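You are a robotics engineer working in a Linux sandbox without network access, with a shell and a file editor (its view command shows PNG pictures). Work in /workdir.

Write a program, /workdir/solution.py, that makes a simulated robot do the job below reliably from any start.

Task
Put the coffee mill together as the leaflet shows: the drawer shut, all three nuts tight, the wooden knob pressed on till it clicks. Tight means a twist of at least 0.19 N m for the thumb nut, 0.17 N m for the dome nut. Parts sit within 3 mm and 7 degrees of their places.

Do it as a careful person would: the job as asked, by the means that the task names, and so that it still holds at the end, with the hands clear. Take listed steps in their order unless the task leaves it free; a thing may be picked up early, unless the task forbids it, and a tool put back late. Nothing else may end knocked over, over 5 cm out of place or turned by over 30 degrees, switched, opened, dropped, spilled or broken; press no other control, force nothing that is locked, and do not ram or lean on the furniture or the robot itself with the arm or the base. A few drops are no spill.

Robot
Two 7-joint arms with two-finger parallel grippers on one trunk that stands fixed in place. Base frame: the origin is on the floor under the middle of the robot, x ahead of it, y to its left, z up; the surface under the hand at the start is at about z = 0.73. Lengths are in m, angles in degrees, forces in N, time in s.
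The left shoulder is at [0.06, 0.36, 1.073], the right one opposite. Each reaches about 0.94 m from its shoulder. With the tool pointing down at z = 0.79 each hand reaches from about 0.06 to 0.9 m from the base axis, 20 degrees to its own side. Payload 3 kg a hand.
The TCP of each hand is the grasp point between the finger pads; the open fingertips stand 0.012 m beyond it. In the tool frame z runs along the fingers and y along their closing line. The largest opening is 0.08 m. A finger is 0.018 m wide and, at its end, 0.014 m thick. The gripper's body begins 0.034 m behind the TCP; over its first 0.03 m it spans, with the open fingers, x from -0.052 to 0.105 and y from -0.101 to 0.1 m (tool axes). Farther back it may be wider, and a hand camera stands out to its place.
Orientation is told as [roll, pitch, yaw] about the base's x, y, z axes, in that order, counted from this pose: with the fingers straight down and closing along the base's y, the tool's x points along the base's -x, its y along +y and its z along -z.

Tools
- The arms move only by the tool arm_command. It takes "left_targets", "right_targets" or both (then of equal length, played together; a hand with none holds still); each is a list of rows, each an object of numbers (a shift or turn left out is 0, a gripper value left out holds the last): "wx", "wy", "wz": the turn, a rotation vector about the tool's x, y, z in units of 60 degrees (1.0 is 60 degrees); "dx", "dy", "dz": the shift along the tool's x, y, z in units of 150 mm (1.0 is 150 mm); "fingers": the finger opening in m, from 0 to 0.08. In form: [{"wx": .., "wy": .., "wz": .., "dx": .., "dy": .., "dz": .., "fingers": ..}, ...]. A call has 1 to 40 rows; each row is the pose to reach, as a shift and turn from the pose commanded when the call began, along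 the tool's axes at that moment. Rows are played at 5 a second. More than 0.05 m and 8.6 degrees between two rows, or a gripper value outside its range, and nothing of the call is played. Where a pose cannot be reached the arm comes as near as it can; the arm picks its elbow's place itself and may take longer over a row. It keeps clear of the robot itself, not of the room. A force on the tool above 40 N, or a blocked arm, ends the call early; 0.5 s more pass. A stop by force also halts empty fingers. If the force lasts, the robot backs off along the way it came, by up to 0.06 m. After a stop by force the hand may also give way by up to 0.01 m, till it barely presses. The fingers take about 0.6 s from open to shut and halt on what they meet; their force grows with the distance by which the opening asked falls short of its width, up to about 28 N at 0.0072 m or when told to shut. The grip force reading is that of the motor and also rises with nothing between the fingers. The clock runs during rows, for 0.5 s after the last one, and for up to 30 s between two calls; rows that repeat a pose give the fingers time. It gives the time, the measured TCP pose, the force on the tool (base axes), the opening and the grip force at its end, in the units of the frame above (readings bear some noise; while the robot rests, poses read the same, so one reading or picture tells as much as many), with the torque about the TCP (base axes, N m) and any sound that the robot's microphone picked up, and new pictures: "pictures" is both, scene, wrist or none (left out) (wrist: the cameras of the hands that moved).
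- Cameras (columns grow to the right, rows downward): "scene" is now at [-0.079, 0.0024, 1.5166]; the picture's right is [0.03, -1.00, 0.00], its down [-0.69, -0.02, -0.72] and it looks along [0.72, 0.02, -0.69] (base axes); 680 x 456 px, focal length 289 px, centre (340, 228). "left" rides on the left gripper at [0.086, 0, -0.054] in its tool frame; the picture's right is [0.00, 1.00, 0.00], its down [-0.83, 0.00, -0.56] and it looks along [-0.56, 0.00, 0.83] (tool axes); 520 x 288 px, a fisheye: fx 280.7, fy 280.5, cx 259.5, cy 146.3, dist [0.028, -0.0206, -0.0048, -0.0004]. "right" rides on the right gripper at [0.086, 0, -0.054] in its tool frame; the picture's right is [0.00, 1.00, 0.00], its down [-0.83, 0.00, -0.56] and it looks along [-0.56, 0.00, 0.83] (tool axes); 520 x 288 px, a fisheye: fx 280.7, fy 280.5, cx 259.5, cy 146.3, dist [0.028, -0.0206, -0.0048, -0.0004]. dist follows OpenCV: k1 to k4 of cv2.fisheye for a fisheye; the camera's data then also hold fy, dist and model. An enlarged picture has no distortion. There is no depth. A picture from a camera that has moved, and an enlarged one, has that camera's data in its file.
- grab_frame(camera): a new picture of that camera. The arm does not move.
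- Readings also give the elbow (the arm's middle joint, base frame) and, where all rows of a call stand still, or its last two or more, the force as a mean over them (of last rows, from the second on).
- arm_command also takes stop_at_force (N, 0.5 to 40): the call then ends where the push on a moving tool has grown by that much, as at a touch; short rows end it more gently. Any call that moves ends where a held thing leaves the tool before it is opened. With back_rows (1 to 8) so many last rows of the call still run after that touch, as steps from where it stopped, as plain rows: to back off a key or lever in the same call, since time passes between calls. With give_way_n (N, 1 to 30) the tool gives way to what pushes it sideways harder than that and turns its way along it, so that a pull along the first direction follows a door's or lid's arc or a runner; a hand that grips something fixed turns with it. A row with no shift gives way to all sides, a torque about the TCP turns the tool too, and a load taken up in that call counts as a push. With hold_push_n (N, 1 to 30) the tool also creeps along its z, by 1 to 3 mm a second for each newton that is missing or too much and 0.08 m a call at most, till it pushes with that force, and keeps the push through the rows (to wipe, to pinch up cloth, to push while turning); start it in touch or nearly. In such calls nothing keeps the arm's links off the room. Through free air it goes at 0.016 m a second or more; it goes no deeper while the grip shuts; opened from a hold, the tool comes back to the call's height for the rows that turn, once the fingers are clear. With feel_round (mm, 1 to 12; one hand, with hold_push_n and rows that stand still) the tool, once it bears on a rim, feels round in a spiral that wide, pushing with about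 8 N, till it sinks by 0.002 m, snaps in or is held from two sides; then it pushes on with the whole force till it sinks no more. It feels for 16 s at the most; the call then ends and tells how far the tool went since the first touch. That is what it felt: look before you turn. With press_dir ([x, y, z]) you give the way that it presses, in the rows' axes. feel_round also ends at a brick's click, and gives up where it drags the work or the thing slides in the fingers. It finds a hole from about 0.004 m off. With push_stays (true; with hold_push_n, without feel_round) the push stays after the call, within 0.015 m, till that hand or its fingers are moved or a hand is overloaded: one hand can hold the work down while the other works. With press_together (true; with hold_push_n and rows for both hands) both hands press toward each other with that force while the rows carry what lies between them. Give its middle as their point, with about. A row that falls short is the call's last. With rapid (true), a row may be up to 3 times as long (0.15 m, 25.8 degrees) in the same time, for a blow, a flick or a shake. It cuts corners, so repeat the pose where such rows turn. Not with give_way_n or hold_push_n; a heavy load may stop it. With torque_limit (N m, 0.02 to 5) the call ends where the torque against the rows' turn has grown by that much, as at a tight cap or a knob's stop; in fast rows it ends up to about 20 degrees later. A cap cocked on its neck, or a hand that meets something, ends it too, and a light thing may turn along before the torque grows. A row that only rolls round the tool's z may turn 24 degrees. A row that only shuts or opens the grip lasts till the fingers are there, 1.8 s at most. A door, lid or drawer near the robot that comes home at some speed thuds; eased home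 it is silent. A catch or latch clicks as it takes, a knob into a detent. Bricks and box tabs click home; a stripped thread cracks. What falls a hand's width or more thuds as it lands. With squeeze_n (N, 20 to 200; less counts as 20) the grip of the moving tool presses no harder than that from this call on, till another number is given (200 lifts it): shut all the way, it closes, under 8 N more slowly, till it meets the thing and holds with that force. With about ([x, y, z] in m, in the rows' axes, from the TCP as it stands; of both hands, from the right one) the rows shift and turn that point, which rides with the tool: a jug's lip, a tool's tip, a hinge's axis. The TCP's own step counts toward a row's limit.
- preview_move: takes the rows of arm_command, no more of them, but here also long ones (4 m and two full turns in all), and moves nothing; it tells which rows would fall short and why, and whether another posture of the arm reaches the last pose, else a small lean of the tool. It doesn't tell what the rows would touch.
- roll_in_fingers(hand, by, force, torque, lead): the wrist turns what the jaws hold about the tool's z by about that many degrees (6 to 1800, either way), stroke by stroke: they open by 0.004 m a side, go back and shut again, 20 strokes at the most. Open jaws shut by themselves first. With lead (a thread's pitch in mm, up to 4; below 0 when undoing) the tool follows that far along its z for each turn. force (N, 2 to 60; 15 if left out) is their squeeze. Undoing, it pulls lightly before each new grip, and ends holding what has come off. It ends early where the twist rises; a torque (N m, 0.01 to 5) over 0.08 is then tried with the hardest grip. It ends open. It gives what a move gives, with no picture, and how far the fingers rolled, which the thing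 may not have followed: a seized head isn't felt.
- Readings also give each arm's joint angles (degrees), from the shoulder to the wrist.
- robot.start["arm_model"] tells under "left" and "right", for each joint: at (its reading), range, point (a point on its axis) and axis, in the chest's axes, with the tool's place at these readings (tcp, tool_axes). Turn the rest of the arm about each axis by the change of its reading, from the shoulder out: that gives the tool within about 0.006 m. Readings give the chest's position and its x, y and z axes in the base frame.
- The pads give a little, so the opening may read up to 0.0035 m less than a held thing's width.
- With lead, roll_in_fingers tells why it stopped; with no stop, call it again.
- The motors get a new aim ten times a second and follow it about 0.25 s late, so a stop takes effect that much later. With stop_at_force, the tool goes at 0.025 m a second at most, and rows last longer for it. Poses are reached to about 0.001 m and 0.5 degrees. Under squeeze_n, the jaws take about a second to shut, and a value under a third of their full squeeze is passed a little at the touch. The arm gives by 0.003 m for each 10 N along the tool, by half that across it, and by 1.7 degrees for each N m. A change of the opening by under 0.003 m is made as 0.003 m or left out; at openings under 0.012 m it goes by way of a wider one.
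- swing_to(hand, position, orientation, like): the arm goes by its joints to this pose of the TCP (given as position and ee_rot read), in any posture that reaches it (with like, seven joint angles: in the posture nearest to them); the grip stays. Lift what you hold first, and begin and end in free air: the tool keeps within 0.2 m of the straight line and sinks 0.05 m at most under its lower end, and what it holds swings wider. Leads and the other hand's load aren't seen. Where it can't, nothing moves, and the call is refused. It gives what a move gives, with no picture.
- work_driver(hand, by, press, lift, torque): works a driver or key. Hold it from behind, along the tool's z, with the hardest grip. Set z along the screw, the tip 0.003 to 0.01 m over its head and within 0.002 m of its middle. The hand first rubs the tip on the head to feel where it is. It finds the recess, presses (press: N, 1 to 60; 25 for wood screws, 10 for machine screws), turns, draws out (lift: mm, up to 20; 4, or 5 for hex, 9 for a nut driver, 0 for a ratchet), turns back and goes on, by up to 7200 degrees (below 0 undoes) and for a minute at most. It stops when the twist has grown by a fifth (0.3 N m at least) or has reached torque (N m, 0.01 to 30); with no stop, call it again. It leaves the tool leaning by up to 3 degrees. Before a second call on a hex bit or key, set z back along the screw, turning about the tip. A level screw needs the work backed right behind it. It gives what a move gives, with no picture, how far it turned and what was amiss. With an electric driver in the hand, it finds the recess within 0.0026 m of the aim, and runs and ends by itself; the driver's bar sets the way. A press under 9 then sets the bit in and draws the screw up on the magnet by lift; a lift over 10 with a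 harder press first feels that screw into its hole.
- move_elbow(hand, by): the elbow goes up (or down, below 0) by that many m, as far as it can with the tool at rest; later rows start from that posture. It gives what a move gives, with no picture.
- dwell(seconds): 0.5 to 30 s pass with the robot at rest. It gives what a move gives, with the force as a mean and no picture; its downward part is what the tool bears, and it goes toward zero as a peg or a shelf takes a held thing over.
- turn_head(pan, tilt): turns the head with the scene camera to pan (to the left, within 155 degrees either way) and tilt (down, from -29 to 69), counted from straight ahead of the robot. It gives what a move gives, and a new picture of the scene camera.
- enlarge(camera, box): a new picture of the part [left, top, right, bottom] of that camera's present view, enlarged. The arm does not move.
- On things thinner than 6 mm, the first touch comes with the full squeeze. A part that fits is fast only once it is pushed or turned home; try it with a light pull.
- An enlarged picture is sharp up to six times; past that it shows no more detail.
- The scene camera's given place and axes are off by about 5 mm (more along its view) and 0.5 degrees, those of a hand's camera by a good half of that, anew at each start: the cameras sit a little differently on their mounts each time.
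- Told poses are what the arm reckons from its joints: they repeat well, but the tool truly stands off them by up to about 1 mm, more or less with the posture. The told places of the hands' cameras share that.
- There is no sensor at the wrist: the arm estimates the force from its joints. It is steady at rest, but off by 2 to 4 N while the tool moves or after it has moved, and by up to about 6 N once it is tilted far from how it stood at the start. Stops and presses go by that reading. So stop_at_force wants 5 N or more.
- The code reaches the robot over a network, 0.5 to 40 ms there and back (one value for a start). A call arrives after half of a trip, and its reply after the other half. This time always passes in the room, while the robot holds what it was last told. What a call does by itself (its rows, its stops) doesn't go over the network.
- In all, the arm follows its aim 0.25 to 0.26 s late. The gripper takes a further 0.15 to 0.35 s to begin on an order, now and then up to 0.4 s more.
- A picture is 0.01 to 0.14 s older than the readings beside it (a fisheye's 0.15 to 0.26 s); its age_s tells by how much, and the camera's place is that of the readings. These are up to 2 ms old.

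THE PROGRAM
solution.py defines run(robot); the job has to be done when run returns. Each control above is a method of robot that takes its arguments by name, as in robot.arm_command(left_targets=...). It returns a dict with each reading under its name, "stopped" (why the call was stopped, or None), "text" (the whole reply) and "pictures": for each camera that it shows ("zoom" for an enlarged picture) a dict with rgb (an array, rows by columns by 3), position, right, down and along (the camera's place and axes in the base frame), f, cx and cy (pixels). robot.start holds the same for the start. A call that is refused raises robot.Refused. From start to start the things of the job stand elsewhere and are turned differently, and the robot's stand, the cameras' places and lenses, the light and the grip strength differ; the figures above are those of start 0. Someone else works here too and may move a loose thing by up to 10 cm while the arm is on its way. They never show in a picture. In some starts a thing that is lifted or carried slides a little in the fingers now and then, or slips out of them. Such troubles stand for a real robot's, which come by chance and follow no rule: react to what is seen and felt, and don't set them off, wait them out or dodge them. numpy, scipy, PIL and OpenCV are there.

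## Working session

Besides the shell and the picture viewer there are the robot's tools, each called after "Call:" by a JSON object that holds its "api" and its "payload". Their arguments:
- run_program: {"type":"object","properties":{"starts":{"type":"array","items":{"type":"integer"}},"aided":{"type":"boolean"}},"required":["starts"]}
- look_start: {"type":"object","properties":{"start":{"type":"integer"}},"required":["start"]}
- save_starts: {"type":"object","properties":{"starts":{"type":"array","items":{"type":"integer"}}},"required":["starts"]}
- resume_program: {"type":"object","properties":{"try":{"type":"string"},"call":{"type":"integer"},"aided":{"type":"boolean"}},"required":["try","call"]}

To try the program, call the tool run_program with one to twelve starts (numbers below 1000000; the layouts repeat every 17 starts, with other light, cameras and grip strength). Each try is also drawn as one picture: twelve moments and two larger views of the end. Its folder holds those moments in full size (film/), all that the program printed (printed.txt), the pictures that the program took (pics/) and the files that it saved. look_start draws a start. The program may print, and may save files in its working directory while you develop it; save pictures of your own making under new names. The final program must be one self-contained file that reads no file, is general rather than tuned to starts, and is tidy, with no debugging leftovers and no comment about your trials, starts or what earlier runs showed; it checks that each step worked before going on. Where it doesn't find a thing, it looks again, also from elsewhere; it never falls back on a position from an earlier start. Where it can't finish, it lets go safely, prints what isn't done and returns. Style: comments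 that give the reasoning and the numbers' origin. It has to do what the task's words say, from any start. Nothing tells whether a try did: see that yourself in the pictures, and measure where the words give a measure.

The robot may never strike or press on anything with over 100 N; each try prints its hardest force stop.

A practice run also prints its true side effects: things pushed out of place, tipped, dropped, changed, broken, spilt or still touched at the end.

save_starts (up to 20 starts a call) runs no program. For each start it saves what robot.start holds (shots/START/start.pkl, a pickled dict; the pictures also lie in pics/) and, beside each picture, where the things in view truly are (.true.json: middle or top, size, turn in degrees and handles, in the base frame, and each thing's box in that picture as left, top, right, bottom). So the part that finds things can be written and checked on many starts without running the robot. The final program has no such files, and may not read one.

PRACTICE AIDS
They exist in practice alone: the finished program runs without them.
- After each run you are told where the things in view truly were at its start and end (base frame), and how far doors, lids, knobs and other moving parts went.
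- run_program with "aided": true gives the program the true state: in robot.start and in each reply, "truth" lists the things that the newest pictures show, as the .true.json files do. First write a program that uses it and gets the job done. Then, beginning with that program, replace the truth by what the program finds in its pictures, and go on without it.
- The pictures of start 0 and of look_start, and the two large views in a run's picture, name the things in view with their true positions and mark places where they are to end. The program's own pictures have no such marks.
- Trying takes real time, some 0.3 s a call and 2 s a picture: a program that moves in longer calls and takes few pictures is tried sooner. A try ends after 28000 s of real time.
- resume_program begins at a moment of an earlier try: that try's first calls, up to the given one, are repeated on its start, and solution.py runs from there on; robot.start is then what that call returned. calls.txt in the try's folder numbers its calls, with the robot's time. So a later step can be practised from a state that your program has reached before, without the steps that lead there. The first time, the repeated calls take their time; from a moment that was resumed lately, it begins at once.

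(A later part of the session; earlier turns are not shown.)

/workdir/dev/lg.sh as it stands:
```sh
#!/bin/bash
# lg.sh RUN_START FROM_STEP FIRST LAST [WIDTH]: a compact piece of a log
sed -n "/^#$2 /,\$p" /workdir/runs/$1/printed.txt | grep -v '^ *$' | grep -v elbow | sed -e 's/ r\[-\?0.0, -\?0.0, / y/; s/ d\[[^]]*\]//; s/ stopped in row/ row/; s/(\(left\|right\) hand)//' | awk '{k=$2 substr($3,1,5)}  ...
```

Call:
{"api": "run_program", "payload": {"starts": [12,3], "aided": true}}

```text
start 12: the program ran to its end; ended at 2418 s after 1299 calls; force stops 0; side effects: none; picture: runs/040_start12/film.png
truly, at the start (base frame, m): mill case middle [0.773, -0.026, 0.78], turned -87.0 degrees; mill drawer middle [0.636, 0.144, 0.753], turned -77.0 degrees; ring burr middle [0.584, -0.113, 0.742], turned -103.0 degrees; cone burr middle [0.623, -0.258, 0.787], turned -102.0 degrees; copper hopper middle [0.808, 0.236, 0.753], turned -80.0 degrees; brass bush middle [0.821, -0.134, 0.736], turned -98.0 degrees; setting ring middle [0.635, -0.183, 0.734], turned -89.0 degrees; steel collar middle [0.7, -0.311, 0.735], turned -73.0 degrees; crank middle [0.88, -0.117, 0.743], turned -90.0 degrees; thumb nut middle [0.703, 0.359, 0.741], turned -129.0 degrees; thumb nut middle [0.694, 0.279, 0.741], turned -88.0 degrees; dome nut middle [0.806, -0.259, 0.741], turned -113.0 degrees; wooden knob middle [0.796, -0.191, 0.75], turned -88.0 degrees
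truly, at the end (base frame, m): mill case middle [0.648, 0.055, 0.78], turned -99.0 degrees; mill drawer middle [0.627, 0.059, 0.763], turned -99.0 degrees; ring burr middle [0.648, 0.056, 0.811], turned -108.0 degrees; cone burr middle [0.648, 0.054, 0.85], turned -104.0 degrees; copper hopper middle [0.648, 0.055, 0.838], turned 126.0 degrees; brass bush middle [0.648, 0.054, 0.864], turned -9.0 degrees; setting ring middle [0.648, 0.054, 0.874], turned -80.0 degrees; steel collar middle [0.648, 0.053, 0.883], turned -53.0 degrees; crank middle [0.642, 0.008, 0.9], turned -98.0 degrees; thumb nut middle [0.689, -0.002, 0.831], turned 53.0 degrees; thumb nut middle [0.607, 0.113, 0.831], turned -93.0 degrees; dome nut middle [0.648, 0.052, 0.908], turned 84.0 degrees; wooden knob middle [0.636, -0.039, 0.914], turned -28.0 degrees; black lead middle [0.656, 0.534, 0.732]; black plug middle [0.778, 0.486, 0.736], turned -90.0 degrees
                                                                                                                                                                                                                                                                                                                                                                                                                                                                                                                                                                                                                                                                                                                                                                                                                                                                                                                                                                                                                                                                                                                                                                                                                                                                                                                                                                                                                                                                                                         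                                                                                                                                                                                                                                                                                              
SUMMARY True #0:0 #1:104 #2:167 #3:218 #4:270 #5:324 #6:374 [the hopper was not where it should be] #7:497 #8:844 #9:1204 #10:1298 #11:1339 #12:1388 #13:1483 [the dome nut does not hold the crank level] [the right hand did not get hold of the crank's pin] [the right hand did not get hold of the crank's pin] [the right hand did not get hold of the crank's pin] [the dome nut does not hold the crank level] #14:2174 <caught wooden knob> <caught wooden knob> <caught wooden knob> <caught wooden knob> <caught wooden knob> <caught wooden knob> <caught wooden knob> <caught wooden knob> <caught wooden knob> <caught wooden knob> <caught wooden knob> <caught wooden knob> <caught wooden knob> [the wooden knob did not go in as it was held] <slid wooden knob> #15:2399

start 3: the program ran to its end; ended at 2013 s after 1109 calls; force stops 0; side effects: none; picture: runs/040_start3/film.png
truly, at the start (base frame, m): mill case middle [0.776, -0.028, 0.78], turned -107.0 degrees; mill drawer middle [0.671, 0.177, 0.753], turned -86.0 degrees; ring burr middle [0.633, -0.186, 0.742], turned -76.0 degrees; cone burr middle [0.599, -0.295, 0.787], turned -102.0 degrees; copper hopper middle [0.821, 0.211, 0.753], turned -76.0 degrees; brass bush middle [0.711, -0.175, 0.736], turned -94.0 degrees; setting ring middle [0.71, -0.275, 0.734], turned -95.0 degrees; steel collar middle [0.565, -0.221, 0.735], turned -122.0 degrees; crank middle [0.795, -0.213, 0.743], turned -94.0 degrees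; thumb nut middle [0.613, 0.286, 0.741], turned -89.0 degrees; thumb nut middle [0.702, 0.339, 0.741], turned -82.0 degrees; dome nut middle [0.773, -0.402, 0.741], turned -115.0 degrees; wooden knob middle [0.887, -0.171, 0.75], turned -86.0 degrees; leaflet middle [1.019, 0.025, 0.863], turned -92.0 degrees; black plug middle [0.778, 0.486, 0.736], turned -90.0 degrees
truly, at the end (base frame, m): mill case middle [0.645, 0.027, 0.78], turned -108.0 degrees; mill drawer middle [0.624, 0.033, 0.763], turned -108.0 degrees; ring burr middle [0.645, 0.027, 0.811], turned -95.0 degrees; cone burr middle [0.645, 0.026, 0.85], turned -113.0 degrees; copper hopper middle [0.646, 0.027, 0.838], turned 117.0 degrees; brass bush middle [0.645, 0.026, 0.864], turned -108.0 degrees; setting ring middle [0.645, 0.025, 0.874], turned -96.0 degrees; steel collar middle [0.645, 0.025, 0.883], turned -137.0 degrees; crank middle [0.632, -0.018, 0.9], turned -107.0 degrees; thumb nut middle [0.677, -0.036, 0.831], turned 80.0 degrees; thumb nut middle [0.613, 0.09, 0.831], turned -89.0 degrees; dome nut middle [0.645, 0.024, 0.908], turned 116.0 degrees; wooden knob middle [0.618, -0.064, 0.915], turned -43.0 degrees; black lead middle [0.656, 0.534, 0.732]; black plug middle [0.778, 0.486, 0.736], turned -90.0 degrees
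                                                                                                                                                                                                                                                                                                                                                                                                                                                                                                                                                                                                                                                                                                                                                                                                                                                                                                                                                                                                                                                                                                                                                                                                                                                                                                                                                                                                                                                                                                                                                                                                                                                                                                                                                                                                                                      
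SUMMARY True #0:0 #1:103 #2:165 #3:216 #4:268 #5:307 #6:353 [a hand did not get where it was sent] [a hand did not get where it was sent] [a hand did not get where it was sent] [a hand did not get where it was sent] [a hand did not get where it was sent] #7:467 [the case was not where it should be] #8:886 #9:1088 #10:1139 #11:1190 #12:1243 #13:1301 <caught dome nut> <caught dome nut> <caught dome nut> [the dome nut does not hold the crank level] [the right hand did not get hold of the crank's pin] [the right hand did not get hold of the crank's pin] [the right hand did not get hold of the crank's pin] [the right hand did not get hold of the crank's pin] [the right hand did not get hold of the crank's pin] #14:1876 #15:1996
```

```bash
cd /workdir; dev/lg.sh 040_start12 6 1 90 170
```

```text
#6 fitting the hopper
  fit[46] case (648.36,56.92,729.12 y-0.21]) sup[0.94, 0.8, 0.95]
  take hopper left t386 (807.83,235.19,780.00 r[0.0, 36.0, -169.79])
  fit[48] hopper (808.07,235.51,730.00 y10.3]) sup[0.91, 0.92, 0.96]
  taken gap 0.0281 45.4
  LOST l t413 (792.20,218.20,822.30 r[13.5, 26.5, -144.9]) F[1.8, 0.0, -2.3] T[0.06, 0.29, 0.17] gap 0.0 34.5 row 5 : the held thing left the tool; the commanded pose is 
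Trying again: the hopper was not where it should be.
  RECOVER t413 call 260
   T copper hopper [0.796, 0.208, 0.753] yaw 21.0 tilt 0 [0.73, 0.777]
  survey t430 []
  fit[54] case (648.38,56.89,729.03 y-0.21]) sup[0.92, 0.83, 0.94]
  take hopper left t445 (797.59,207.74,780.00 r[0.0, 36.0, -158.67])
  fit[56] hopper (796.25,207.62,729.99 y-158.84]) sup[0.9, 0.9, 0.94]
  taken gap 0.0281 45.3
  fit[59] case (648.14,56.98,728.90 y-0.21]) sup[0.92]
  load[60] hopper seen d [-0.15, 0.09, -0.18] [-0.17, -0.32, 0.02] [0.95, 0.96] across 0.61   gap 0.0281
  lowered hopper: 0.56 above, F [-0.8, 0.3, 3.0]
  fit[61] hopper (647.59,57.06,814.34 y44.8]) sup[0.91]
   T copper hopper [0.648, 0.057, 0.838] yaw 225.0 tilt 0 [0.815, 0.862]
   T mill case [0.648, 0.057, 0.78] yaw 0.0 tilt 0 [0.73, 0.831]
== state 6 call 312 t 496.8 cpu 64
#7 tightening the near thumb nut
  fit[62] case (648.50,56.57,729.24 y-0.24]) sup[0.88, 0.91]
  take thumb nut left t509 (695.07,279.66,749.00 y-22.21])
  fit[64] thumb (694.16,279.72,729.17 y-0.0]) sup[0.93, 0.88]
  fit[66] thumb (693.44,280.00,730.33 y-0.0]) sup[0.97]
  taken gap 0.0236 45.2
  fit[67] case (648.66,56.73,729.08 y-0.33]) sup[0.75]
  load[68] thumb nut seen d [-0.14, -0.11, 0.56] [-1.29, -0.28, -0.0] [0.9, 0.89] across 0.72   gap 0.0236
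  STOP l t545 (599.70,107.40,849.00 r[0.2, 0.0, -0.4]) F[1.3, 0.4, -1.6] T[0.06, 0.14, 0.1] gap 0.0236 45.1 row 3 : the force on the tool changed by as much as was asked;
  STOP l t546 (599.00,107.60,844.10 r[0.2, 0.1, 0.1]) F[1.9, 0.1, -0.8] T[0.06, 0.25, 0.05] gap 0.0236 45.0 row 3 : the force on the tool changed by as much as was asked;
  lowered thumb nut: -0.16 above, F [1.9, 0.1, -0.8]
  fit[69] case (648.42,56.90,729.22 y-0.36]) sup[0.96, 0.94]
  fit[71] thumb (598.40,107.64,825.65 y0.0]) sup[0.84]
  gauge 0.33 yaw -0 gap 31.5 Tz 0.03 nut 108 z 0.821 case -1.0 sup 0.75
  roll 80.0 None
  gauge 0.36 yaw -0 gap 30.8 Tz 0.04 nut 28 z 0.821 case -1.0 sup 0.77
  gauge 0.38 yaw -0 gap 30.8 Tz 0.04 nut 28 z 0.821 case -1.0 sup 0.79
  roll 80.0 None
  gauge 0.43 yaw -0 gap 31.2 Tz 0.12 nut -52 z 0.821 case -1.0 sup 0.78
  gauge 0.43 yaw -0 gap 31.2 Tz 0.12 nut -52 z 0.821 case -1.0 sup 0.79
  roll 80.0 None
  gauge 0.39 yaw 0 gap 30.8 Tz -0.07 nut -132 z 0.821 case -1.0 sup 0.77
  gauge 0.39 yaw 0 gap 30.8 Tz -0.07 nut -132 z 0.821 case -1.0 sup 0.77
  roll 80.0 None
  gauge 0.44 yaw -0 gap 30.8 Tz 0.02 nut 148 z 0.821 case -1.0 sup 0.78
  gauge 0.44 yaw -0 gap 30.8 Tz 0.02 nut 148 z 0.821 case -1.0 sup 0.79
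  roll 80.0 None
  gauge 0.46 yaw -0 gap 31.2 Tz 0.08 nut 68 z 0.82 case -1.0 sup 0.78
  gauge 0.45 yaw -0 gap 31.2 Tz 0.08 nut 68 z 0.82 case -1.0 sup 0.77
  roll 80.0 None
  gauge 0.51 yaw -0 gap 30.8 Tz -0.05 nut -13 z 0.82 case -1.0 sup 0.77
  gauge 0.49 yaw -0 gap 30.8 Tz -0.05 nut -13 z 0.82 case -1.0 sup 0.78
  roll 80.0 None
  gauge 0.48 yaw -1 gap 30.8 Tz 0.19 nut -72 z 0.82 case -1.0 sup 0.77
  gauge 0.47 yaw -1 gap 30.8 Tz 0.19 nut -72 z 0.82 case -1.0 sup 0.78
  roll 80.0 None
  gauge 0.54 yaw 0 gap 30.8 Tz -0.03 nut -73 z 0.82 case -1.0 sup 0.77
  gauge 0.54 yaw 0 gap 30.8 Tz -0.03 nut -73 z 0.82 case -1.0 sup 0.78
  roll 80.0 None
  gauge 0.60 yaw -0 gap 30.8 Tz 0.09 nut -74 z 0.82 case -1.0 sup 0.78
  gauge 0.60 yaw -0 gap 30.8 Tz 0.09 nut -74 z 0.82 case -1.0 sup 0.78
  roll 80.0 None
  gauge 0.71 yaw -0 gap 30.8 Tz 0.01 nut -74 z 0.82 case -1.0 sup 0.80
  gauge 0.70 yaw -0 gap 30.8 Tz 0.01 nut -74 z 0.82 case -1.0 sup 0.78
  roll 80.0 None
  gauge 0.72 yaw -0 gap 30.8 Tz 0.1 nut -75 z 0.82 case -1.0 sup 0.77
  gauge 0.72 yaw -0 gap 30.8 Tz 0.1 nut -75 z 0.82 case -1.0 sup 0.78
  roll 80.0 None
  gauge 0.68 yaw -0 gap 30.8 Tz -0.06 nut -76 z 0.82 case -1.0 sup 0.78
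  gauge 0.66 yaw -0 gap 30.8 Tz -0.06 nut -76 z 0.82 case -1.0 sup 0.79
  roll 60.0 the twist at the wrist rose to the torque asked for
  gauge 0.62 yaw -0 gap 30.8 Tz -0.03 nut -76 z 0.82 case -1.0 sup 0.77
  gauge 0.61 yaw -0 gap 23.2 Tz -0.08 nut -76 z 0.82 case -1.0 sup 0.77
  gauge 0.64 yaw -4 gap 23.2 Tz 0.1 nut -80 z 0.82 case -1.0 sup 0.75
  gauge 0.68 yaw -10 gap 23.2 Tz 0.33 nut -85 z 0.82 case -1.0 sup 0.74
  gauge 0.53 yaw -19 gap 23.6 Tz 0.05 nut -85 z 0.82 case -1.0 sup 0.76
  gauge 3.09 yaw -32 gap 23.2 Tz 0.45 nut -89 z 0.82 case -5.0 sup 0.72
  fit[77] thumb (598.19,107.20,820.04 y0.0]) sup[0.91]
   T thumb nut [0.703, 0.359, 0.741] yaw -39.0 tilt 0 [0.73, 0.752]
   T thumb nut [0.599, 0.107, 0.831] yaw 1.0 tilt 0 [0.82, 0.842]
   T mill case [0.645, 0.053, 0.78] yaw -5.0 tilt 0 [0.73, 0.831]
== state 7 call 461 t 843.6 cpu 83
#8 tightening the far thumb nut
  fit[78] case (644.19,53.24,728.81 y-4.51]) sup[0.85, 0.93]
  take thumb nut left t851 (702.51,358.79,749.00 y-30.11])
  fit[80] thumb (702.68,359.55,729.42 y0.0]) sup[0.89, 0.9]
  fit[82] thumb (701.79,359.93,730.34 y0.0]) sup[0.97]
  taken gap 0.0236 45.4
  fit[83] case (643.85,53.37,729.01 y-4.79]) sup[0.93]
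```

```bash
cd /workdir; dev/lg.sh 040_start3 6 1 110 200
```

```text
#6 fitting the hopper
  MISS l t364 (704.20,-21.50,973.80 r[0.2, 36.0, 44.7]) err [52.01, -52.59, -0.78] [0.11, 0.11, -0.35] F[0.3, 1.3, -0.6] T[0.14, 0.13, 0.48] gap 0.0795 0.0 
   joints [21.2, 79.6, -2.7, 6.6, 36.7, 107.4, 72.1] clock: 364.5 left_position: [0.7042, -0.0215, 0.9738] left_ee_rot: [0.2, 36.0, 44.7] left_contact_force: [0.3, 1.3, -0.6] left_ft_torque: [0.14, 0.
Trying again: a hand did not get where it was sent.
  RECOVER t364 call 222
  MISS l t371 (700.40,-17.60,1004.40 r[0.2, 36.0, 44.7]) err [111.78, -112.41, 29.82] [0.11, 0.11, -0.35] F[-0.2, 0.4, -1.1] T[0.02, 0.12, 0.29] gap 0.0795 0.1 
   joints [21.3, 77.3, -9.5, 6.3, 43.7, 110.0, 73.0] clock: 371.2 left_position: [0.7004, -0.0176, 1.0044] left_ee_rot: [0.2, 36.0, 44.7] left_contact_force: [-0.2, 0.4, -1.1] left_ft_torque: [0.02, 0
Trying again: a hand did not get where it was sent.
  RECOVER t371 call 229
  MISS l t378 (695.10,-11.00,1034.80 r[1.0, 36.0, 45.2]) err [106.48, -105.81, 60.22] [0.57, 0.57, -0.32] F[1.2, 0.4, -0.8] T[0.06, 0.45, 0.26] gap 0.0795 0.0 
   joints [21.4, 74.9, -17.8, 6.4, 52.1, 113.0, 74.2] clock: 377.7 left_position: [0.6951, -0.011, 1.0348] left_ee_rot: [1.0, 36.0, 45.2] left_contact_force: [1.2, 0.4, -0.8] left_ft_torque: [0.06, 0.
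Trying again: a hand did not get where it was sent.
  RECOVER t378 call 236
  MISS l t384 (690.10,-4.70,1064.70 r[1.0, 36.0, 45.2]) err [101.48, -99.51, 90.12] [0.57, 0.57, -0.32] F[0.3, -0.6, -1.3] T[0.03, 0.36, 0.23] gap 0.0795 0.1 
   joints [21.3, 72.6, -24.2, 6.4, 58.7, 115.5, 75.2] clock: 384.1 left_position: [0.6901, -0.0047, 1.0647] left_ee_rot: [1.0, 36.0, 45.2] left_contact_force: [0.3, -0.6, -1.3] left_ft_torque: [0.03, 
Trying again: a hand did not get where it was sent.
  RECOVER t384 call 243
  MISS l t391 (683.40,3.30,1095.30 r[0.8, 36.4, 44.8]) err [94.78, -91.51, 120.72] [0.18, 0.74, -0.61] F[-1.6, 0.4, -1.1] T[0.07, 0.33, 0.25] gap 0.0795 0.0 
   joints [21.3, 70.3, -34.0, 6.6, 69.1, 118.5, 75.7] clock: 390.8 left_position: [0.6834, 0.0033, 1.0953] left_ee_rot: [0.8, 36.4, 44.8] left_contact_force: [-1.6, 0.4, -1.1] left_ft_torque: [0.07, 0
Trying again: a hand did not get where it was sent.
  RECOVER t391 call 250
  fit[48] case (652.19,31.42,729.47 y-0.26]) sup[0.95, 0.87, 0.98]
  take hopper left t410 (820.38,211.57,780.00 r[0.0, 36.0, -165.8])
  fit[50] hopper (820.33,211.52,729.97 y14.51]) sup[0.92, 0.94, 0.95]
  taken gap 0.0282 40.5
  fit[53] case (652.16,31.46,729.31 y-0.3]) sup[0.99]
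  load[54] hopper seen d [0.29, -0.01, 0.25] [0.04, -0.09, -0.09] [0.97, 0.89] across 0.51   gap 0.0282
  lowered hopper: 0.70 above, F [-1.5, 0.5, 2.1]
  fit[55] hopper (652.59,31.58,815.20 y-135.26]) sup[0.95]
   T copper hopper [0.652, 0.031, 0.838] yaw 225.0 tilt 0 [0.815, 0.862]
   T mill case [0.652, 0.031, 0.78] yaw 0.0 tilt 0 [0.73, 0.831]
== state 6 call 297 t 466.8 cpu 59
#7 tightening the near thumb nut
  fit[56] case (652.08,30.93,729.47 y-0.25]) sup[0.91, 0.96]
  take thumb nut left t478 (701.95,338.86,749.00 y-31.89])
  fit[58] thumb (701.94,338.38,729.94 y-0.0]) sup[0.94, 0.9]
  fit[60] thumb (700.97,338.89,730.61 y-0.0]) sup[0.95]
  taken gap 0.0235 41.5
  fit[61] case (652.43,31.01,729.58 y-0.35]) sup[0.8]
  load[62] thumb nut seen d [-0.48, -0.0, 0.41] [0.12, -0.47, 0.0] [0.86, 0.91] across 0.17   gap 0.0235
  STOP l t508 (601.90,81.40,846.40 r[0.5, -0.3, -0.4]) F[1.3, 0.1, 0.5] T[-0.03, 0.1, 0.18] gap 0.0235 40.9 row 3 : the force on the tool changed by as much as was asked; the commanded pose now lies o
  lowered thumb nut: 0.27 above, F [1.3, 0.1, 0.5]
  fit[63] case (651.90,31.14,729.32 y-0.33]) sup[0.97, 0.98]
  fit[65] thumb (601.75,81.58,826.17 y0.0]) sup[0.8]
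  gauge 0.38 yaw -0 gap 30.6 Tz 0.16 nut 30 z 0.821 case -1.0 sup 0.75
  roll 80.0 None
  gauge 0.38 yaw -0 gap 30.9 Tz 0.03 nut -50 z 0.821 case -1.0 sup 0.79
  gauge 0.38 yaw -0 gap 30.9 Tz 0.03 nut -50 z 0.821 case -1.0 sup 0.78
  roll 80.0 None
  gauge 0.49 yaw -0 gap 30.9 Tz 0.26 nut -130 z 0.821 case -1.0 sup 0.81
  gauge 0.50 yaw -0 gap 30.9 Tz 0.26 nut -130 z 0.821 case -1.0 sup 0.81
  roll 80.0 None
  gauge 0.63 yaw -0 gap 30.9 Tz 0.15 nut 150 z 0.821 case -1.0 sup 0.82
  gauge 0.63 yaw -0 gap 30.9 Tz 0.15 nut 150 z 0.821 case -1.0 sup 0.78
  roll 80.0 None
  gauge 0.62 yaw -0 gap 31.0 Tz 0.18 nut 70 z 0.82 case -1.0 sup 0.77
  gauge 0.58 yaw -0 gap 31.0 Tz 0.18 nut 70 z 0.82 case -1.0 sup 0.75
  roll 80.0 None
  gauge 0.58 yaw -0 gap 31.0 Tz 0.26 nut -10 z 0.82 case -1.0 sup 0.79
  gauge 0.58 yaw -0 gap 31.0 Tz 0.26 nut -10 z 0.82 case -1.0 sup 0.77
  roll 80.0 None
  gauge 0.62 yaw -0 gap 31.0 Tz 0.18 nut -56 z 0.82 case -1.0 sup 0.76
  gauge 0.61 yaw -0 gap 31.0 Tz 0.18 nut -56 z 0.82 case -1.0 sup 0.77
  roll 30.0 the twist at the wrist rose to the torque asked for
  gauge 0.57 yaw -0 gap 31.0 Tz 0.14 nut -55 z 0.82 case -1.0 sup 0.65
  gauge 0.63 yaw -0 gap 23.4 Tz 0.19 nut -55 z 0.82 case -1.0 sup 0.60
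  gauge 0.68 yaw -4 gap 23.4 Tz 0.37 nut -59 z 0.82 case -1.0 sup 0.66
  gauge 0.71 yaw -10 gap 23.4 Tz 0.19 nut -65 z 0.82 case -1.0 sup 0.59
  gauge 0.63 yaw -19 gap 23.5 Tz 0.35 nut -65 z 0.82 case -1.0 sup 0.63
  gauge 0.99 yaw -32 gap 23.4 Tz 0.43 nut -70 z 0.82 case -2.0 sup 0.66
Trying again: the case was not where it should be.
  RECOVER t716 call 408
   T mill case [0.646, 0.024, 0.78] yaw -8.0 tilt 0 [0.73, 0.831]
  survey t746 []
  fit[76] case (646.06,23.61,729.63 y-7.91]) sup[0.94, 0.8]
  fit[78] thumb (603.04,79.96,819.90 y0.0]) sup[0.82]
  gauge 5.53 yaw -8 gap 30.6 Tz 0.23 nut -77 z 0.82 case -8.0 sup 0.82
  roll 80.0 None
  gauge 5.49 yaw -8 gap 30.9 Tz 0.31 nut -77 z 0.82 case -8.0 sup 0.84
  gauge 5.49 yaw -8 gap 30.9 Tz 0.31 nut -77 z 0.82 case -8.0 sup 0.82
  roll 80.0 None
  gauge 5.43 yaw -8 gap 30.7 Tz 0.25 nut -78 z 0.82 case -8.0 sup 0.77
  gauge 5.42 yaw -8 gap 30.7 Tz 0.25 nut -78 z 0.82 case -8.0 sup 0.78
  roll 80.0 None
  gauge 5.59 yaw -8 gap 30.7 Tz 0.06 nut -79 z 0.82 case -8.0 sup 0.81
  gauge 5.62 yaw -8 gap 30.7 Tz 0.06 nut -79 z 0.82 case -8.0 sup 0.81
  roll 80.0 None
  gauge 5.69 yaw -8 gap 31.0 Tz 0.14 nut -79 z 0.82 case -8.0 sup 0.79
  gauge 5.65 yaw -8 gap 31.0 Tz 0.14 nut -79 z 0.82 case -8.0 sup 0.79
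  roll 1.0 the twist at the wrist rose to the torque asked for
  gauge 5.65 yaw -8 gap 30.7 Tz 0.27 nut -79 z 0.82 case -8.0 sup 0.81
  gauge 5.58 yaw -8 gap 23.4 Tz 0.21 nut -79 z 0.82 case -8.0 sup 0.80
  gauge 5.60 yaw -12 gap 23.4 Tz 0.26 nut -79 z 0.82 case -8.0 sup 0.80
  gauge 5.70 yaw -18 gap 23.4 Tz 0.22 nut -80 z 0.82 case -8.0 sup 0.72
  gauge 8.47 yaw -27 gap 23.4 Tz 0.5 nut -84 z 0.82 case -13.0 sup 0.66
  fit[79] thumb (602.65,80.33,820.25 y-0.0]) sup[0.9]
   T thumb nut [0.613, 0.286, 0.741] yaw 1.0 tilt 0 [0.73, 0.752]
   T thumb nut [0.603, 0.08, 0.831] yaw 6.0 tilt 0 [0.82, 0.842]
   T mill case [0.641, 0.021, 0.78] yaw -13.0 tilt 0 [0.73, 0.831]
== state 7 call 486 t 886.2 cpu 86
#8 tightening the far thumb nut
  fit[80] case (640.77,20.80,729.43 y-12.7]) sup[0.88, 0.96]
  take thumb nut left t893 (613.61,286.69,749.00 y-22.54])
  fit[82] thumb (613.18,285.85,729.73 y0.0]) sup[0.94, 0.93]
  fit[84] thumb (612.45,286.24,730.45 y0.0]) sup[0.97]
  taken gap 0.0235 41.3
  fit[85] case (640.65,20.68,729.56 y-12.84]) sup[0.98]
  load[86] thumb nut seen d [-0.8, -0.02, 0.56] [-0.35, 0.76, 0.01] [0.83, 0.83] across 0.36   gap 0.0235
  lowered thumb nut: 0.50 above, F [-0.8, 1.1, 3.2]
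  fit[87] case (641.08,20.96,729.05 y-12.32]) sup[0.94, 0.85]
```

```bash
cd /workdir; dev/lg.sh 040_start12 12 1 135 180 | grep -v "^  roll 80.0 None" | awk '$1=="gauge" && $0==p {next} {p=$0; print}'
```

```text
#12 fitting the crank
  take crank right t1388 (879.88,-163.59,755.00 r[0.0, 35.0, 169.41])
  fit[130] crank (879.58,-71.54,729.81 y0.28]) sup[0.88, 0.9, 0.92]
  taken gap 0.0072 44.8
  load[133] crank seen d [0.68, 0.36, -0.11] [-0.03, -0.55, 0.01] [0.97, 0.93] across 0.85   gap 0.0072
  lowered crank: 0.04 above, F [0.0, -0.7, 3.8]
  fit[134] case (647.19,57.58,728.94 y-9.19]) sup[0.7, 0.85]
  fit[136] cone (647.56,58.05,793.02 y-3.86]) sup[0.84, 0.83]
  fit[138] ? (647.41,58.14,792.54 y74.76]) sup[0.63, 0.69]
  take crank right t1434 (769.66,-61.78,743.50 y90.33])
  fit[139] crank (769.96,-40.34,729.81 y0.05]) sup[0.7, 0.91]
  taken gap 0.0179 45.6
  fit[142] case (647.36,58.09,728.84 y-9.29]) sup[0.86]
  load[143] crank seen d [-0.32, 0.12, -0.27] [-0.08, 0.46, -0.24] [0.81, 0.82] across 0.66   gap 0.0179
  lowered crank: -0.07 above, F [-1.8, -1.0, 4.3]
  fit[144] case (646.90,57.83,728.91 y-9.31]) sup[0.99, 0.79]
  fit[146] crank (646.89,56.85,889.92 r[12.03, -0.61, -13.54]) sup[0.66, 0.78]
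   T crank [0.636, 0.011, 0.893] yaw -14.0 tilt 11 [0.869, 0.917]
   T mill case [0.647, 0.058, 0.78] yaw -9.0 tilt 0 [0.73, 0.831]
== state 12 call 803 t 1482.7 cpu 121
#13 tightening the dome nut
  fit[147] case (647.07,58.03,728.80 y-9.25]) sup[0.96, 0.99]
  fit[149] cone (646.82,55.77,792.60 y74.7]) sup[0.88, 0.93]
  fit[150] cone (648.07,56.51,791.01 y74.7]) sup[0.49, 0.93]
  take dome nut right t1493 (807.42,-258.80,745.00 y52.71])
  fit[151] dome (806.03,-258.44,730.16 y0.0]) sup[0.74, 0.8]
  taken gap 0.0236 45.1
  fit[154] case (647.17,57.78,728.96 y-9.3]) sup[0.95]
  load[155] dome nut seen d [1.54, 0.13, -0.92] [-0.11, -1.89, -0.0] [0.97, 0.91] across 0.54   gap 0.0236
  lowered dome nut: 0.35 above, F [-2.3, 0.0, 3.3]
  fit[156] case (646.73,57.52,728.83 y-9.35]) sup[0.91, 0.82]
  fit[158] crank (646.59,56.66,890.39 r[11.77, -0.88, -13.5]) sup[0.68, 0.71]
  fit[159] dome (647.53,57.54,900.76 y-0.0]) sup[0.92, 0.87]
  gauge 1.86 yaw -55 gap 30.8 Tz -0.12 nut -133 z 0.897 case -9.0 [-4.8, -0.7, 3.1]
  gauge 1.83 yaw -54 gap 31.2 Tz 0.04 nut 149 z 0.897 case -9.0 [-4.7, -0.5, 3.3]
  gauge 1.58 yaw -54 gap 31.5 Tz 0.06 nut 69 z 0.897 case -9.0 [-4.0, -0.1, 2.8]
  gauge 1.42 yaw -54 gap 31.5 Tz -0.15 nut -12 z 0.897 case -9.0 [-3.7, -0.7, 2.7]
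  gauge 1.68 yaw -55 gap 31.2 Tz 0.06 nut -90 z 0.896 case -9.0 [-4.2, 0.3, 2.4]
  gauge 1.26 yaw -54 gap 30.8 Tz 0.05 nut -133 z 0.896 case -9.0 [-3.2, -0.2, 2.0]
  gauge 1.23 yaw -54 gap 31.2 Tz 0.01 nut -133 z 0.896 case -9.0 [-3.0, 0.6, 1.3]
  gauge 1.53 yaw -54 gap 31.5 Tz 0.17 nut -137 z 0.896 case -9.0 [-3.7, 1.0, 0.8]
  gauge 1.74 yaw -54 gap 31.5 Tz 0.12 nut -137 z 0.896 case -9.0 [-4.4, 0.0, 1.1]
  roll 11.0 the twist at the wrist rose to the torque asked for
  gauge 1.64 yaw -54 gap 31.2 Tz -0.15 nut -137 z 0.896 case -9.0 [-4.1, 0.2, 1.5]
  gauge 1.55 yaw -54 gap 23.9 Tz -0.14 nut -138 z 0.896 case -9.0 [-3.8, 0.7, 1.6]
  gauge 1.40 yaw -58 gap 23.6 Tz -0.2 nut -138 z 0.896 case -9.0 [-3.5, 0.2, 1.3]
  gauge 2.59 yaw -64 gap 23.6 Tz 0.19 nut -139 z 0.896 case -9.0 [-6.6, -0.4, 1.7]
  fit[167] case (647.40,57.42,728.96 y-9.35]) sup[0.93, 0.77]
  fit[169] crank (646.64,56.98,890.03 r[4.44, -0.57, -9.1]) sup[0.71, 0.72]
Trying again: the dome nut does not hold the crank level.
  RECOVER t1812 call 928
  fit[171] case (647.44,57.10,729.09 y-9.37]) sup[0.98, 0.79]
  fit[173] crank (646.81,56.58,890.04 r[4.36, -0.8, -9.19]) sup[0.69, 0.71]
Trying again: the right hand did not get hold of the crank's pin.
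  RECOVER t1841 call 945
  fit[175] case (647.30,57.22,729.01 y-9.36]) sup[0.98, 0.78]
  fit[177] crank (646.77,56.54,889.25 r[3.75, 0.03, -8.31]) sup[0.72, 0.8]
Trying again: the right hand did not get hold of the crank's pin.
  RECOVER t1871 call 963
  fit[179] case (647.24,57.42,728.92 y-9.39]) sup[0.98, 0.77]
  fit[181] crank (646.59,56.73,889.94 r[4.69, -0.83, -7.11]) sup[0.66, 0.62]
Trying again: the right hand did not get hold of the crank's pin.
  RECOVER t1900 call 981
  fit[183] case (647.27,57.27,728.92 y-9.37]) sup[0.99, 0.8]
  fit[185] crank (646.59,56.48,890.44 r[4.58, -1.66, -6.26]) sup[0.63, 0.56]
  fit[186] dome (647.80,58.25,896.47 y0.0]) sup[0.84, 0.85]
  gauge 1.81 yaw -54 gap 31.2 Tz -0.08 nut -138 z 0.896 case -9.0 [-4.3, 1.6, -1.4]
  gauge 1.46 yaw -54 gap 31.2 Tz 0.2 nut 152 z 0.896 case -9.0 [-3.5, 1.1, -2.5]
  gauge 1.47 yaw -54 gap 31.2 Tz 0.03 nut 151 z 0.896 case -9.0 [-3.5, 1.3, -1.2]
  gauge 1.61 yaw -55 gap 31.2 Tz -0.02 nut 127 z 0.896 case -9.0 [-3.7, 2.2, -0.9]
  roll 48.0 the twist at the wrist rose to the torque asked for
  gauge 1.61 yaw -54 gap 31.2 Tz 0.16 nut 125 z 0.896 case -9.0 [-3.8, 1.6, -0.3]
  gauge 1.54 yaw -54 gap 23.9 Tz 0.16 nut 125 z 0.896 case -9.0 [-3.5, 2.4, -0.1]
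  gauge 2.52 yaw -58 gap 23.9 Tz 0.18 nut 121 z 0.896 case -9.0 [-6.2, 0.9, 1.5]
  gauge 2.54 yaw -64 gap 23.9 Tz 0.24 nut 117 z 0.896 case -9.0 [-6.3, 0.6, 0.6]
  gauge 1.61 yaw -73 gap 23.6 Tz 0.09 nut 117 z 0.896 case -9.0 [-4.0, 0.3, -0.3]
  gauge 2.44 yaw -86 gap 23.6 Tz 0.32 nut 109 z 0.896 case -9.0 [-6.0, 1.0, 0.8]
  gauge 2.91 yaw -104 gap 23.6 Tz 0.15 nut 93 z 0.896 case -9.0 [-7.2, 0.8, 1.3]
  fit[189] case (647.55,56.07,729.07 y-9.32]) sup[0.92, 0.82]
  fit[191] crank (647.06,55.19,888.94 r[4.1, 0.41, -7.76]) sup[0.72, 0.77]
Trying again: the dome nut does not hold the crank level.
  RECOVER t2034 call 1043
  fit[193] case (647.55,55.94,728.98 y-9.34]) sup[0.98, 0.83]
  fit[195] crank (647.24,55.00,888.90 r[3.77, -0.62, -8.05]) sup[0.66, 0.72]
  fit[196] dome (647.93,56.57,895.92 y0.0]) sup[0.88, 0.89]
  fit[198] dome (648.17,56.55,896.35 y0.0]) sup[0.87]
  gauge 1.82 yaw -54 gap 31.2 Tz -0.07 nut 93 z 0.896 case -9.0 [-4.4, 1.1, -1.7]
  gauge 1.43 yaw -54 gap 31.2 Tz 0.06 nut 93 z 0.896 case -9.0 [-3.2, 2.5, -1.2]
  gauge 1.54 yaw -55 gap 31.2 Tz 0.11 nut 92 z 0.896 case -9.0 [-3.5, 2.4, -1.4]
  gauge 1.37 yaw -55 gap 31.2 Tz 0.1 nut 92 z 0.896 case -9.0 [-3.1, 2.1, -0.9]
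  gauge 0.85 yaw -54 gap 31.2 Tz 0.16 nut 92 z 0.896 case -9.0 [-2.0, 0.9, -0.7]
  roll 18.0 the twist at the wrist rose to the torque asked for
  gauge 1.29 yaw -54 gap 31.2 Tz 0.06 nut 92 z 0.896 case -9.0 [-2.9, 2.1, -0.3]
  gauge 1.44 yaw -54 gap 23.9 Tz 0.12 nut 92 z 0.896 case -9.0 [-3.3, 2.0, -0.3]
  gauge 2.24 yaw -58 gap 23.9 Tz 0.11 nut 91 z 0.896 case -9.0 [-5.4, 1.6, 0.5]
  gauge 1.99 yaw -64 gap 23.9 Tz 0.19 nut 91 z 0.896 case -9.0 [-4.8, 1.4, -0.7]
  gauge 2.18 yaw -73 gap 23.6 Tz 0.13 nut 91 z 0.896 case -9.0 [-5.3, 1.2, -0.4]
  gauge 2.57 yaw -86 gap 23.6 Tz 0.31 nut 81 z 0.896 case -9.0 [-6.5, -0.1, -0.2]
  fit[199] case (647.79,54.89,729.12 y-9.34]) sup[0.96, 0.75]
  fit[201] crank (647.54,54.01,888.59 r[3.51, 0.36, -8.71]) sup[0.69, 0.79]
  fit[202] dome (647.01,52.17,897.53 y-0.0]) sup[0.91]
   T dome nut [0.647, 0.052, 0.908] yaw 171.0 tilt 2 [0.896, 0.92]
   T mill case [0.648, 0.055, 0.78] yaw -9.0 tilt 0 [0.73, 0.831]
== state 13 call 1108 t 2174.2 cpu 156
#14 pressing the knob on
```

```bash
cd /workdir; sed -n 220,232p runs/040_start3/calls.txt | cut -c1-260
```

```text
220 363.5 s arm_command
221 363.5 s enlarge
222 364.5 s arm_command
223 364.5 s enlarge
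224 365.6 s arm_command
225 366.8 s arm_command
226 368.3 s arm_command
227 369.4 s arm_command
228 370.5 s arm_command
229 371.2 s arm_command
230 371.2 s enlarge
231 372.4 s arm_command
232 373.5 s arm_command
```

```bash
cd /workdir; dev/lg.sh 040_start3 12 1 150 180 | grep -v "^  roll 80.0 None" | awk '$1=="gauge" && $0==p {next} {p=$0; print}' | cut -c1-150 | grep -v "fit.*case"
```

```text
#12 fitting the crank
  fit[134] cone (645.16,26.87,793.26 y-9.55]) sup[0.9, 0.92]
  fit[136] ? (645.11,26.79,793.62 y-8.86]) sup[0.78, 0.86]
  take crank right t1251 (796.78,-187.98,743.50 y86.03])
  fit[137] crank (798.48,-167.76,729.62 y-3.76]) sup[0.78, 0.94]
  taken gap 0.0182 40.9
  load[141] crank seen d [-0.35, -0.06, -0.13] [-0.19, 0.32, -0.12] [0.85, 0.85] across 0.39   gap 0.0182
  lowered crank: -1.02 above, F [-2.6, 0.7, 0.2]
  fit[144] crank (645.72,26.18,888.34 r[10.72, -0.44, -14.1]) sup[0.81, 0.89]
   T crank [0.634, -0.019, 0.894] yaw -14.0 tilt 11 [0.871, 0.917]
   T mill case [0.645, 0.027, 0.78] yaw -18.0 tilt 0 [0.73, 0.831]
== state 12 call 728 t 1301.1 cpu 110
#13 tightening the dome nut
  fit[147] cone (646.96,25.64,791.51 y-8.82]) sup[0.68, 0.95]
  fit[148] cone (644.88,26.36,792.20 y-8.82]) sup[0.65, 0.49]
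  take dome nut right t1310 (774.59,-400.64,745.00 y26.75])
  fit[149] dome (772.95,-402.40,730.13 y0.0]) sup[0.89, 0.84]
  fit[151] dome (774.47,-401.89,728.67 y0.0]) sup[0.93]
  taken gap 0.024 41.1
  load[153] dome nut seen d [1.53, -0.0, -0.72] [0.07, -2.19, 0.0] [0.83, 0.97] across 0.58   gap 0.024
  STOP r t1350 (647.90,26.20,922.40 r[0.1, -0.1, 30.3]) F[-2.2, -0.9, -0.2] T[-0.05, -0.16, 0.14] gap 0.0238 40.5 row 3 : the force on the tool change
  STOP r t1351 (647.80,26.10,922.10 r[0.1, -0.4, 30.3]) F[-2.5, -0.7, -0.6] T[-0.11, -0.13, 0.13] gap 0.0238 41.0 row 3 : the force on the tool change
  lowered dome nut: 7.12 above, F [-2.5, -0.7, -0.6]
  STOP r t1354 (647.90,26.10,921.70 r[0.4, 0.0, 29.8]) F[-1.2, -2.1, -0.1] T[0.05, -0.07, 0.07] gap 0.0237 41.0 row 4 : the force on the tool changed 
  STOP r t1355 (648.60,26.90,921.40 r[0.4, -0.3, 29.8]) F[-1.2, -2.7, -0.4] T[0.05, -0.16, 0.06] gap 0.0237 41.2 row 3 : the force on the tool changed
  lowered dome nut: 6.42 above, F [-1.2, -2.7, -0.4]
  STOP r t1362 (648.00,27.20,921.50 r[-0.1, 0.0, 29.8]) F[-1.0, -1.4, -1.3] T[0.19, -0.02, 0.19] gap 0.0237 40.7 row 4 : the force on the tool changed
  STOP r t1364 (647.50,27.50,921.40 r[0.1, 0.1, 30.4]) F[-1.7, -1.9, -1.7] T[0.25, -0.18, 0.18] gap 0.0237 41.0 row 3 : the force on the tool changed 
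  lowered dome nut: 6.42 above, F [-1.7, -1.9, -1.7]
  lowered dome nut: 0.72 above, F [-1.6, 1.1, 2.4]
  fit[156] crank (645.64,26.25,889.04 r[11.76, -0.69, -12.32]) sup[0.84, 0.8]
  fit[157] dome (644.56,27.01,901.37 y-0.0]) sup[0.92, 0.89]
  gauge 0.44 yaw -63 gap 30.7 Tz 0.05 nut 72 z 0.897 case -18.0 [-1.0, 0.5, -3.3]
  gauge 0.17 yaw -63 gap 30.7 Tz 0.14 nut -8 z 0.897 case -18.0 [-0.4, 0.1, -4.2]
  gauge 0.66 yaw -63 gap 31.4 Tz 0.04 nut -88 z 0.897 case -18.0 [-1.8, -0.2, -3.6]
  gauge 0.62 yaw -63 gap 31.4 Tz 0.12 nut -169 z 0.897 case -18.0 [-1.8, -0.6, -3.7]
  gauge 0.51 yaw -63 gap 30.9 Tz 0.07 nut 111 z 0.897 case -18.0 [-1.4, -0.2, -3.3]
  gauge 0.51 yaw -63 gap 31.4 Tz -0.11 nut 30 z 0.897 case -18.0 [-1.3, 0.1, -2.6]
  gauge 0.70 yaw -62 gap 31.5 Tz 0.03 nut -51 z 0.896 case -18.0 [-1.9, -0.2, -2.6]
  gauge 0.74 yaw -62 gap 31.4 Tz 0.19 nut -119 z 0.896 case -18.0 [-1.8, 0.4, -2.3]
  roll 40.0 the twist at the wrist rose to the torque asked for
  gauge 0.94 yaw -63 gap 31.0 Tz 0.09 nut -120 z 0.896 case -18.0 [-2.2, 0.8, -1.9]
  gauge 0.99 yaw -63 gap 24.2 Tz 0.13 nut -120 z 0.896 case -18.0 [-2.3, 0.9, -1.5]
  gauge 1.19 yaw -66 gap 24.0 Tz 0.18 nut -120 z 0.896 case -18.0 [-2.8, 1.0, -2.7]
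  gauge 1.08 yaw -72 gap 23.7 Tz 0.19 nut -120 z 0.896 case -18.0 [-2.4, 1.3, -2.4]
  gauge 1.67 yaw -81 gap 23.7 Tz 0.31 nut -125 z 0.896 case -18.0 [-4.1, 0.8, -2.3]
  gauge 2.09 yaw -94 gap 23.7 Tz 0.52 nut -136 z 0.896 case -18.0 [-5.4, 0.2, -2.9]
  fit[167] crank (645.16,26.59,889.65 r[4.34, -0.79, -17.34]) sup[0.85, 0.74]
Trying again: the dome nut does not hold the crank level.
  RECOVER t1612 call 875
  fit[171] crank (645.53,26.44,888.92 r[3.86, -0.77, -17.51]) sup[0.89, 0.8]
Trying again: the right hand did not get hold of the crank's pin.
  RECOVER t1642 call 892
  fit[175] crank (644.53,26.78,890.94 r[6.37, -0.82, -15.14]) sup[0.84, 0.75]
Trying again: the right hand did not get hold of the crank's pin.
  RECOVER t1670 call 910
  fit[179] crank (644.48,26.37,891.10 r[5.02, -1.46, -14.0]) sup[0.87, 0.7]
Trying again: the right hand did not get hold of the crank's pin.
  RECOVER t1699 call 928
  fit[183] crank (644.59,26.27,890.98 r[4.78, -1.63, -13.58]) sup[0.84, 0.64]
Trying again: the right hand did not get hold of the crank's pin.
  RECOVER t1728 call 946
  fit[187] crank (645.41,26.11,888.79 r[3.72, -0.74, -12.83]) sup[0.83, 0.77]
Trying again: the right hand did not get hold of the crank's pin.
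  RECOVER t1757 call 964
  fit[191] crank (644.24,26.02,891.59 r[3.4, -1.2, -11.52]) sup[0.71, 0.66]
  fit[192] dome (644.73,27.11,896.56 y-0.0]) sup[0.92, 0.94]
  gauge 1.05 yaw -63 gap 30.7 Tz 0.14 nut -134 z 0.896 case -18.0 [-2.2, 1.7, -3.3]
  gauge 1.24 yaw -63 gap 31.4 Tz 0.26 nut 151 z 0.896 case -18.0 [-2.7, 1.7, -3.8]
  gauge 1.27 yaw -62 gap 31.4 Tz -0.01 nut 148 z 0.896 case -18.0 [-2.9, 1.3, -3.1]
  roll 17.0 the twist at the wrist rose to the torque asked for
  gauge 1.40 yaw -63 gap 31.2 Tz 0.15 nut 148 z 0.896 case -18.0 [-3.2, 1.4, -3.2]
  gauge 1.28 yaw -63 gap 24.2 Tz 0.26 nut 148 z 0.896 case -18.0 [-3.1, 0.8, -3.2]
  gauge 1.91 yaw -66 gap 24.2 Tz 0.2 nut 148 z 0.896 case -18.0 [-4.5, 1.5, -4.0]
  gauge 1.13 yaw -73 gap 23.8 Tz -0.03 nut 148 z 0.896 case -18.0 [-2.5, 1.4, -3.4]
  gauge 2.03 yaw -81 gap 23.7 Tz 0.22 nut 144 z 0.896 case -18.0 [-4.8, 1.6, -3.6]
  gauge 2.16 yaw -94 gap 23.7 Tz 0.38 nut 132 z 0.896 case -18.0 [-5.3, 1.1, -3.6]
  gauge 2.36 yaw -112 gap 23.7 Tz 0.21 nut 114 z 0.896 case -18.0 [-5.9, 0.8, -3.7]
  fit[197] crank (645.90,26.26,887.99 r[3.49, -0.52, -16.77]) sup[0.88, 0.81]
  fit[198] dome (646.19,25.56,895.78 y0.0]) sup[0.9]
   T dome nut [0.645, 0.025, 0.908] yaw 205.0 tilt 1 [0.896, 0.92]
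   T mill case [0.645, 0.027, 0.78] yaw -18.0 tilt 0 [0.73, 0.831]
== state 13 call 1024 t 1876.5 cpu 144
#14 pressing the knob on
  take wooden knob right t1876 (887.68,-172.32,760.00 r[0.0, 35.0, 162.78])
  fit[199] knob (887.09,-170.85,730.42 y-0.0]) sup[0.87, 0.95]
  taken gap 0.0258 41.7
  load[202] wooden knob seen d [-0.25, -0.14, 0.64] [0.05, -0.72, 0.13] [0.98, 0.99] across 0.49   gap 0.0258
  lowered wooden knob: 0.62 above, F [-2.5, 1.6, 0.7]
  fit[205] crank (644.72,26.16,891.11 r[3.94, -1.17, -16.93]) sup[0.81, 0.71]
  take wooden knob right t1922 (769.87,-179.28,760.00 y29.28])
  fit[206] knob (769.91,-178.81,729.79 y-0.4]) sup[0.76, 0.84]
  taken gap 0.0259 41.3
  load[210] wooden knob seen d [-0.48, -0.14, 0.38] [-0.12, -0.46, -0.0] [0.9, 0.82] across 0.21   gap 0.0259
  lowered wooden knob: -0.16 above, F [-3.1, 0.4, -0.9]
  STOP r t1973 (618.20,-64.00,925.70 r[-0.3, -0.4, 72.7]) F[-3.6, -1.9, 5.7] T[-0.11, -0.15, 0.13] gap 0.0259 41.6 
  KEY t1975.3 call 1081 heard snap
  STOP r t1975 (618.70,-64.30,924.50 r[-0.2, -0.5, 72.7]) F[-4.6, -3.2, 8.8] T[-0.07, -0.12, 0.19] gap 0.0259 41.2 
  fit[211] knob (617.93,-64.84,895.99 y0.0]) sup[0.75]
  fit[214] knob (618.11,-63.58,894.72 y43.77]) sup[0.68, 0.59]
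   T wooden knob [0.618, -0.064, 0.915] yaw 47.0 tilt 1 [0.894, 0.935]
   T mill case [0.645, 0.027, 0.78] yaw -18.0 tilt 0 [0.73, 0.831]
== state 14 call 1095 t 1995.6 cpu 152
#15 checking that the drawer is still shut
  fit[217] drawer (583.59,46.54,740.59 y-18.54]) sup[0.94, 0.86, 0.96]
== state 15 call 1106 t 2008.3 cpu 154
   T setting ring [0.645, 0.025, 0.874] yaw -6.0 tilt 0 [0.87, 0.878]
```

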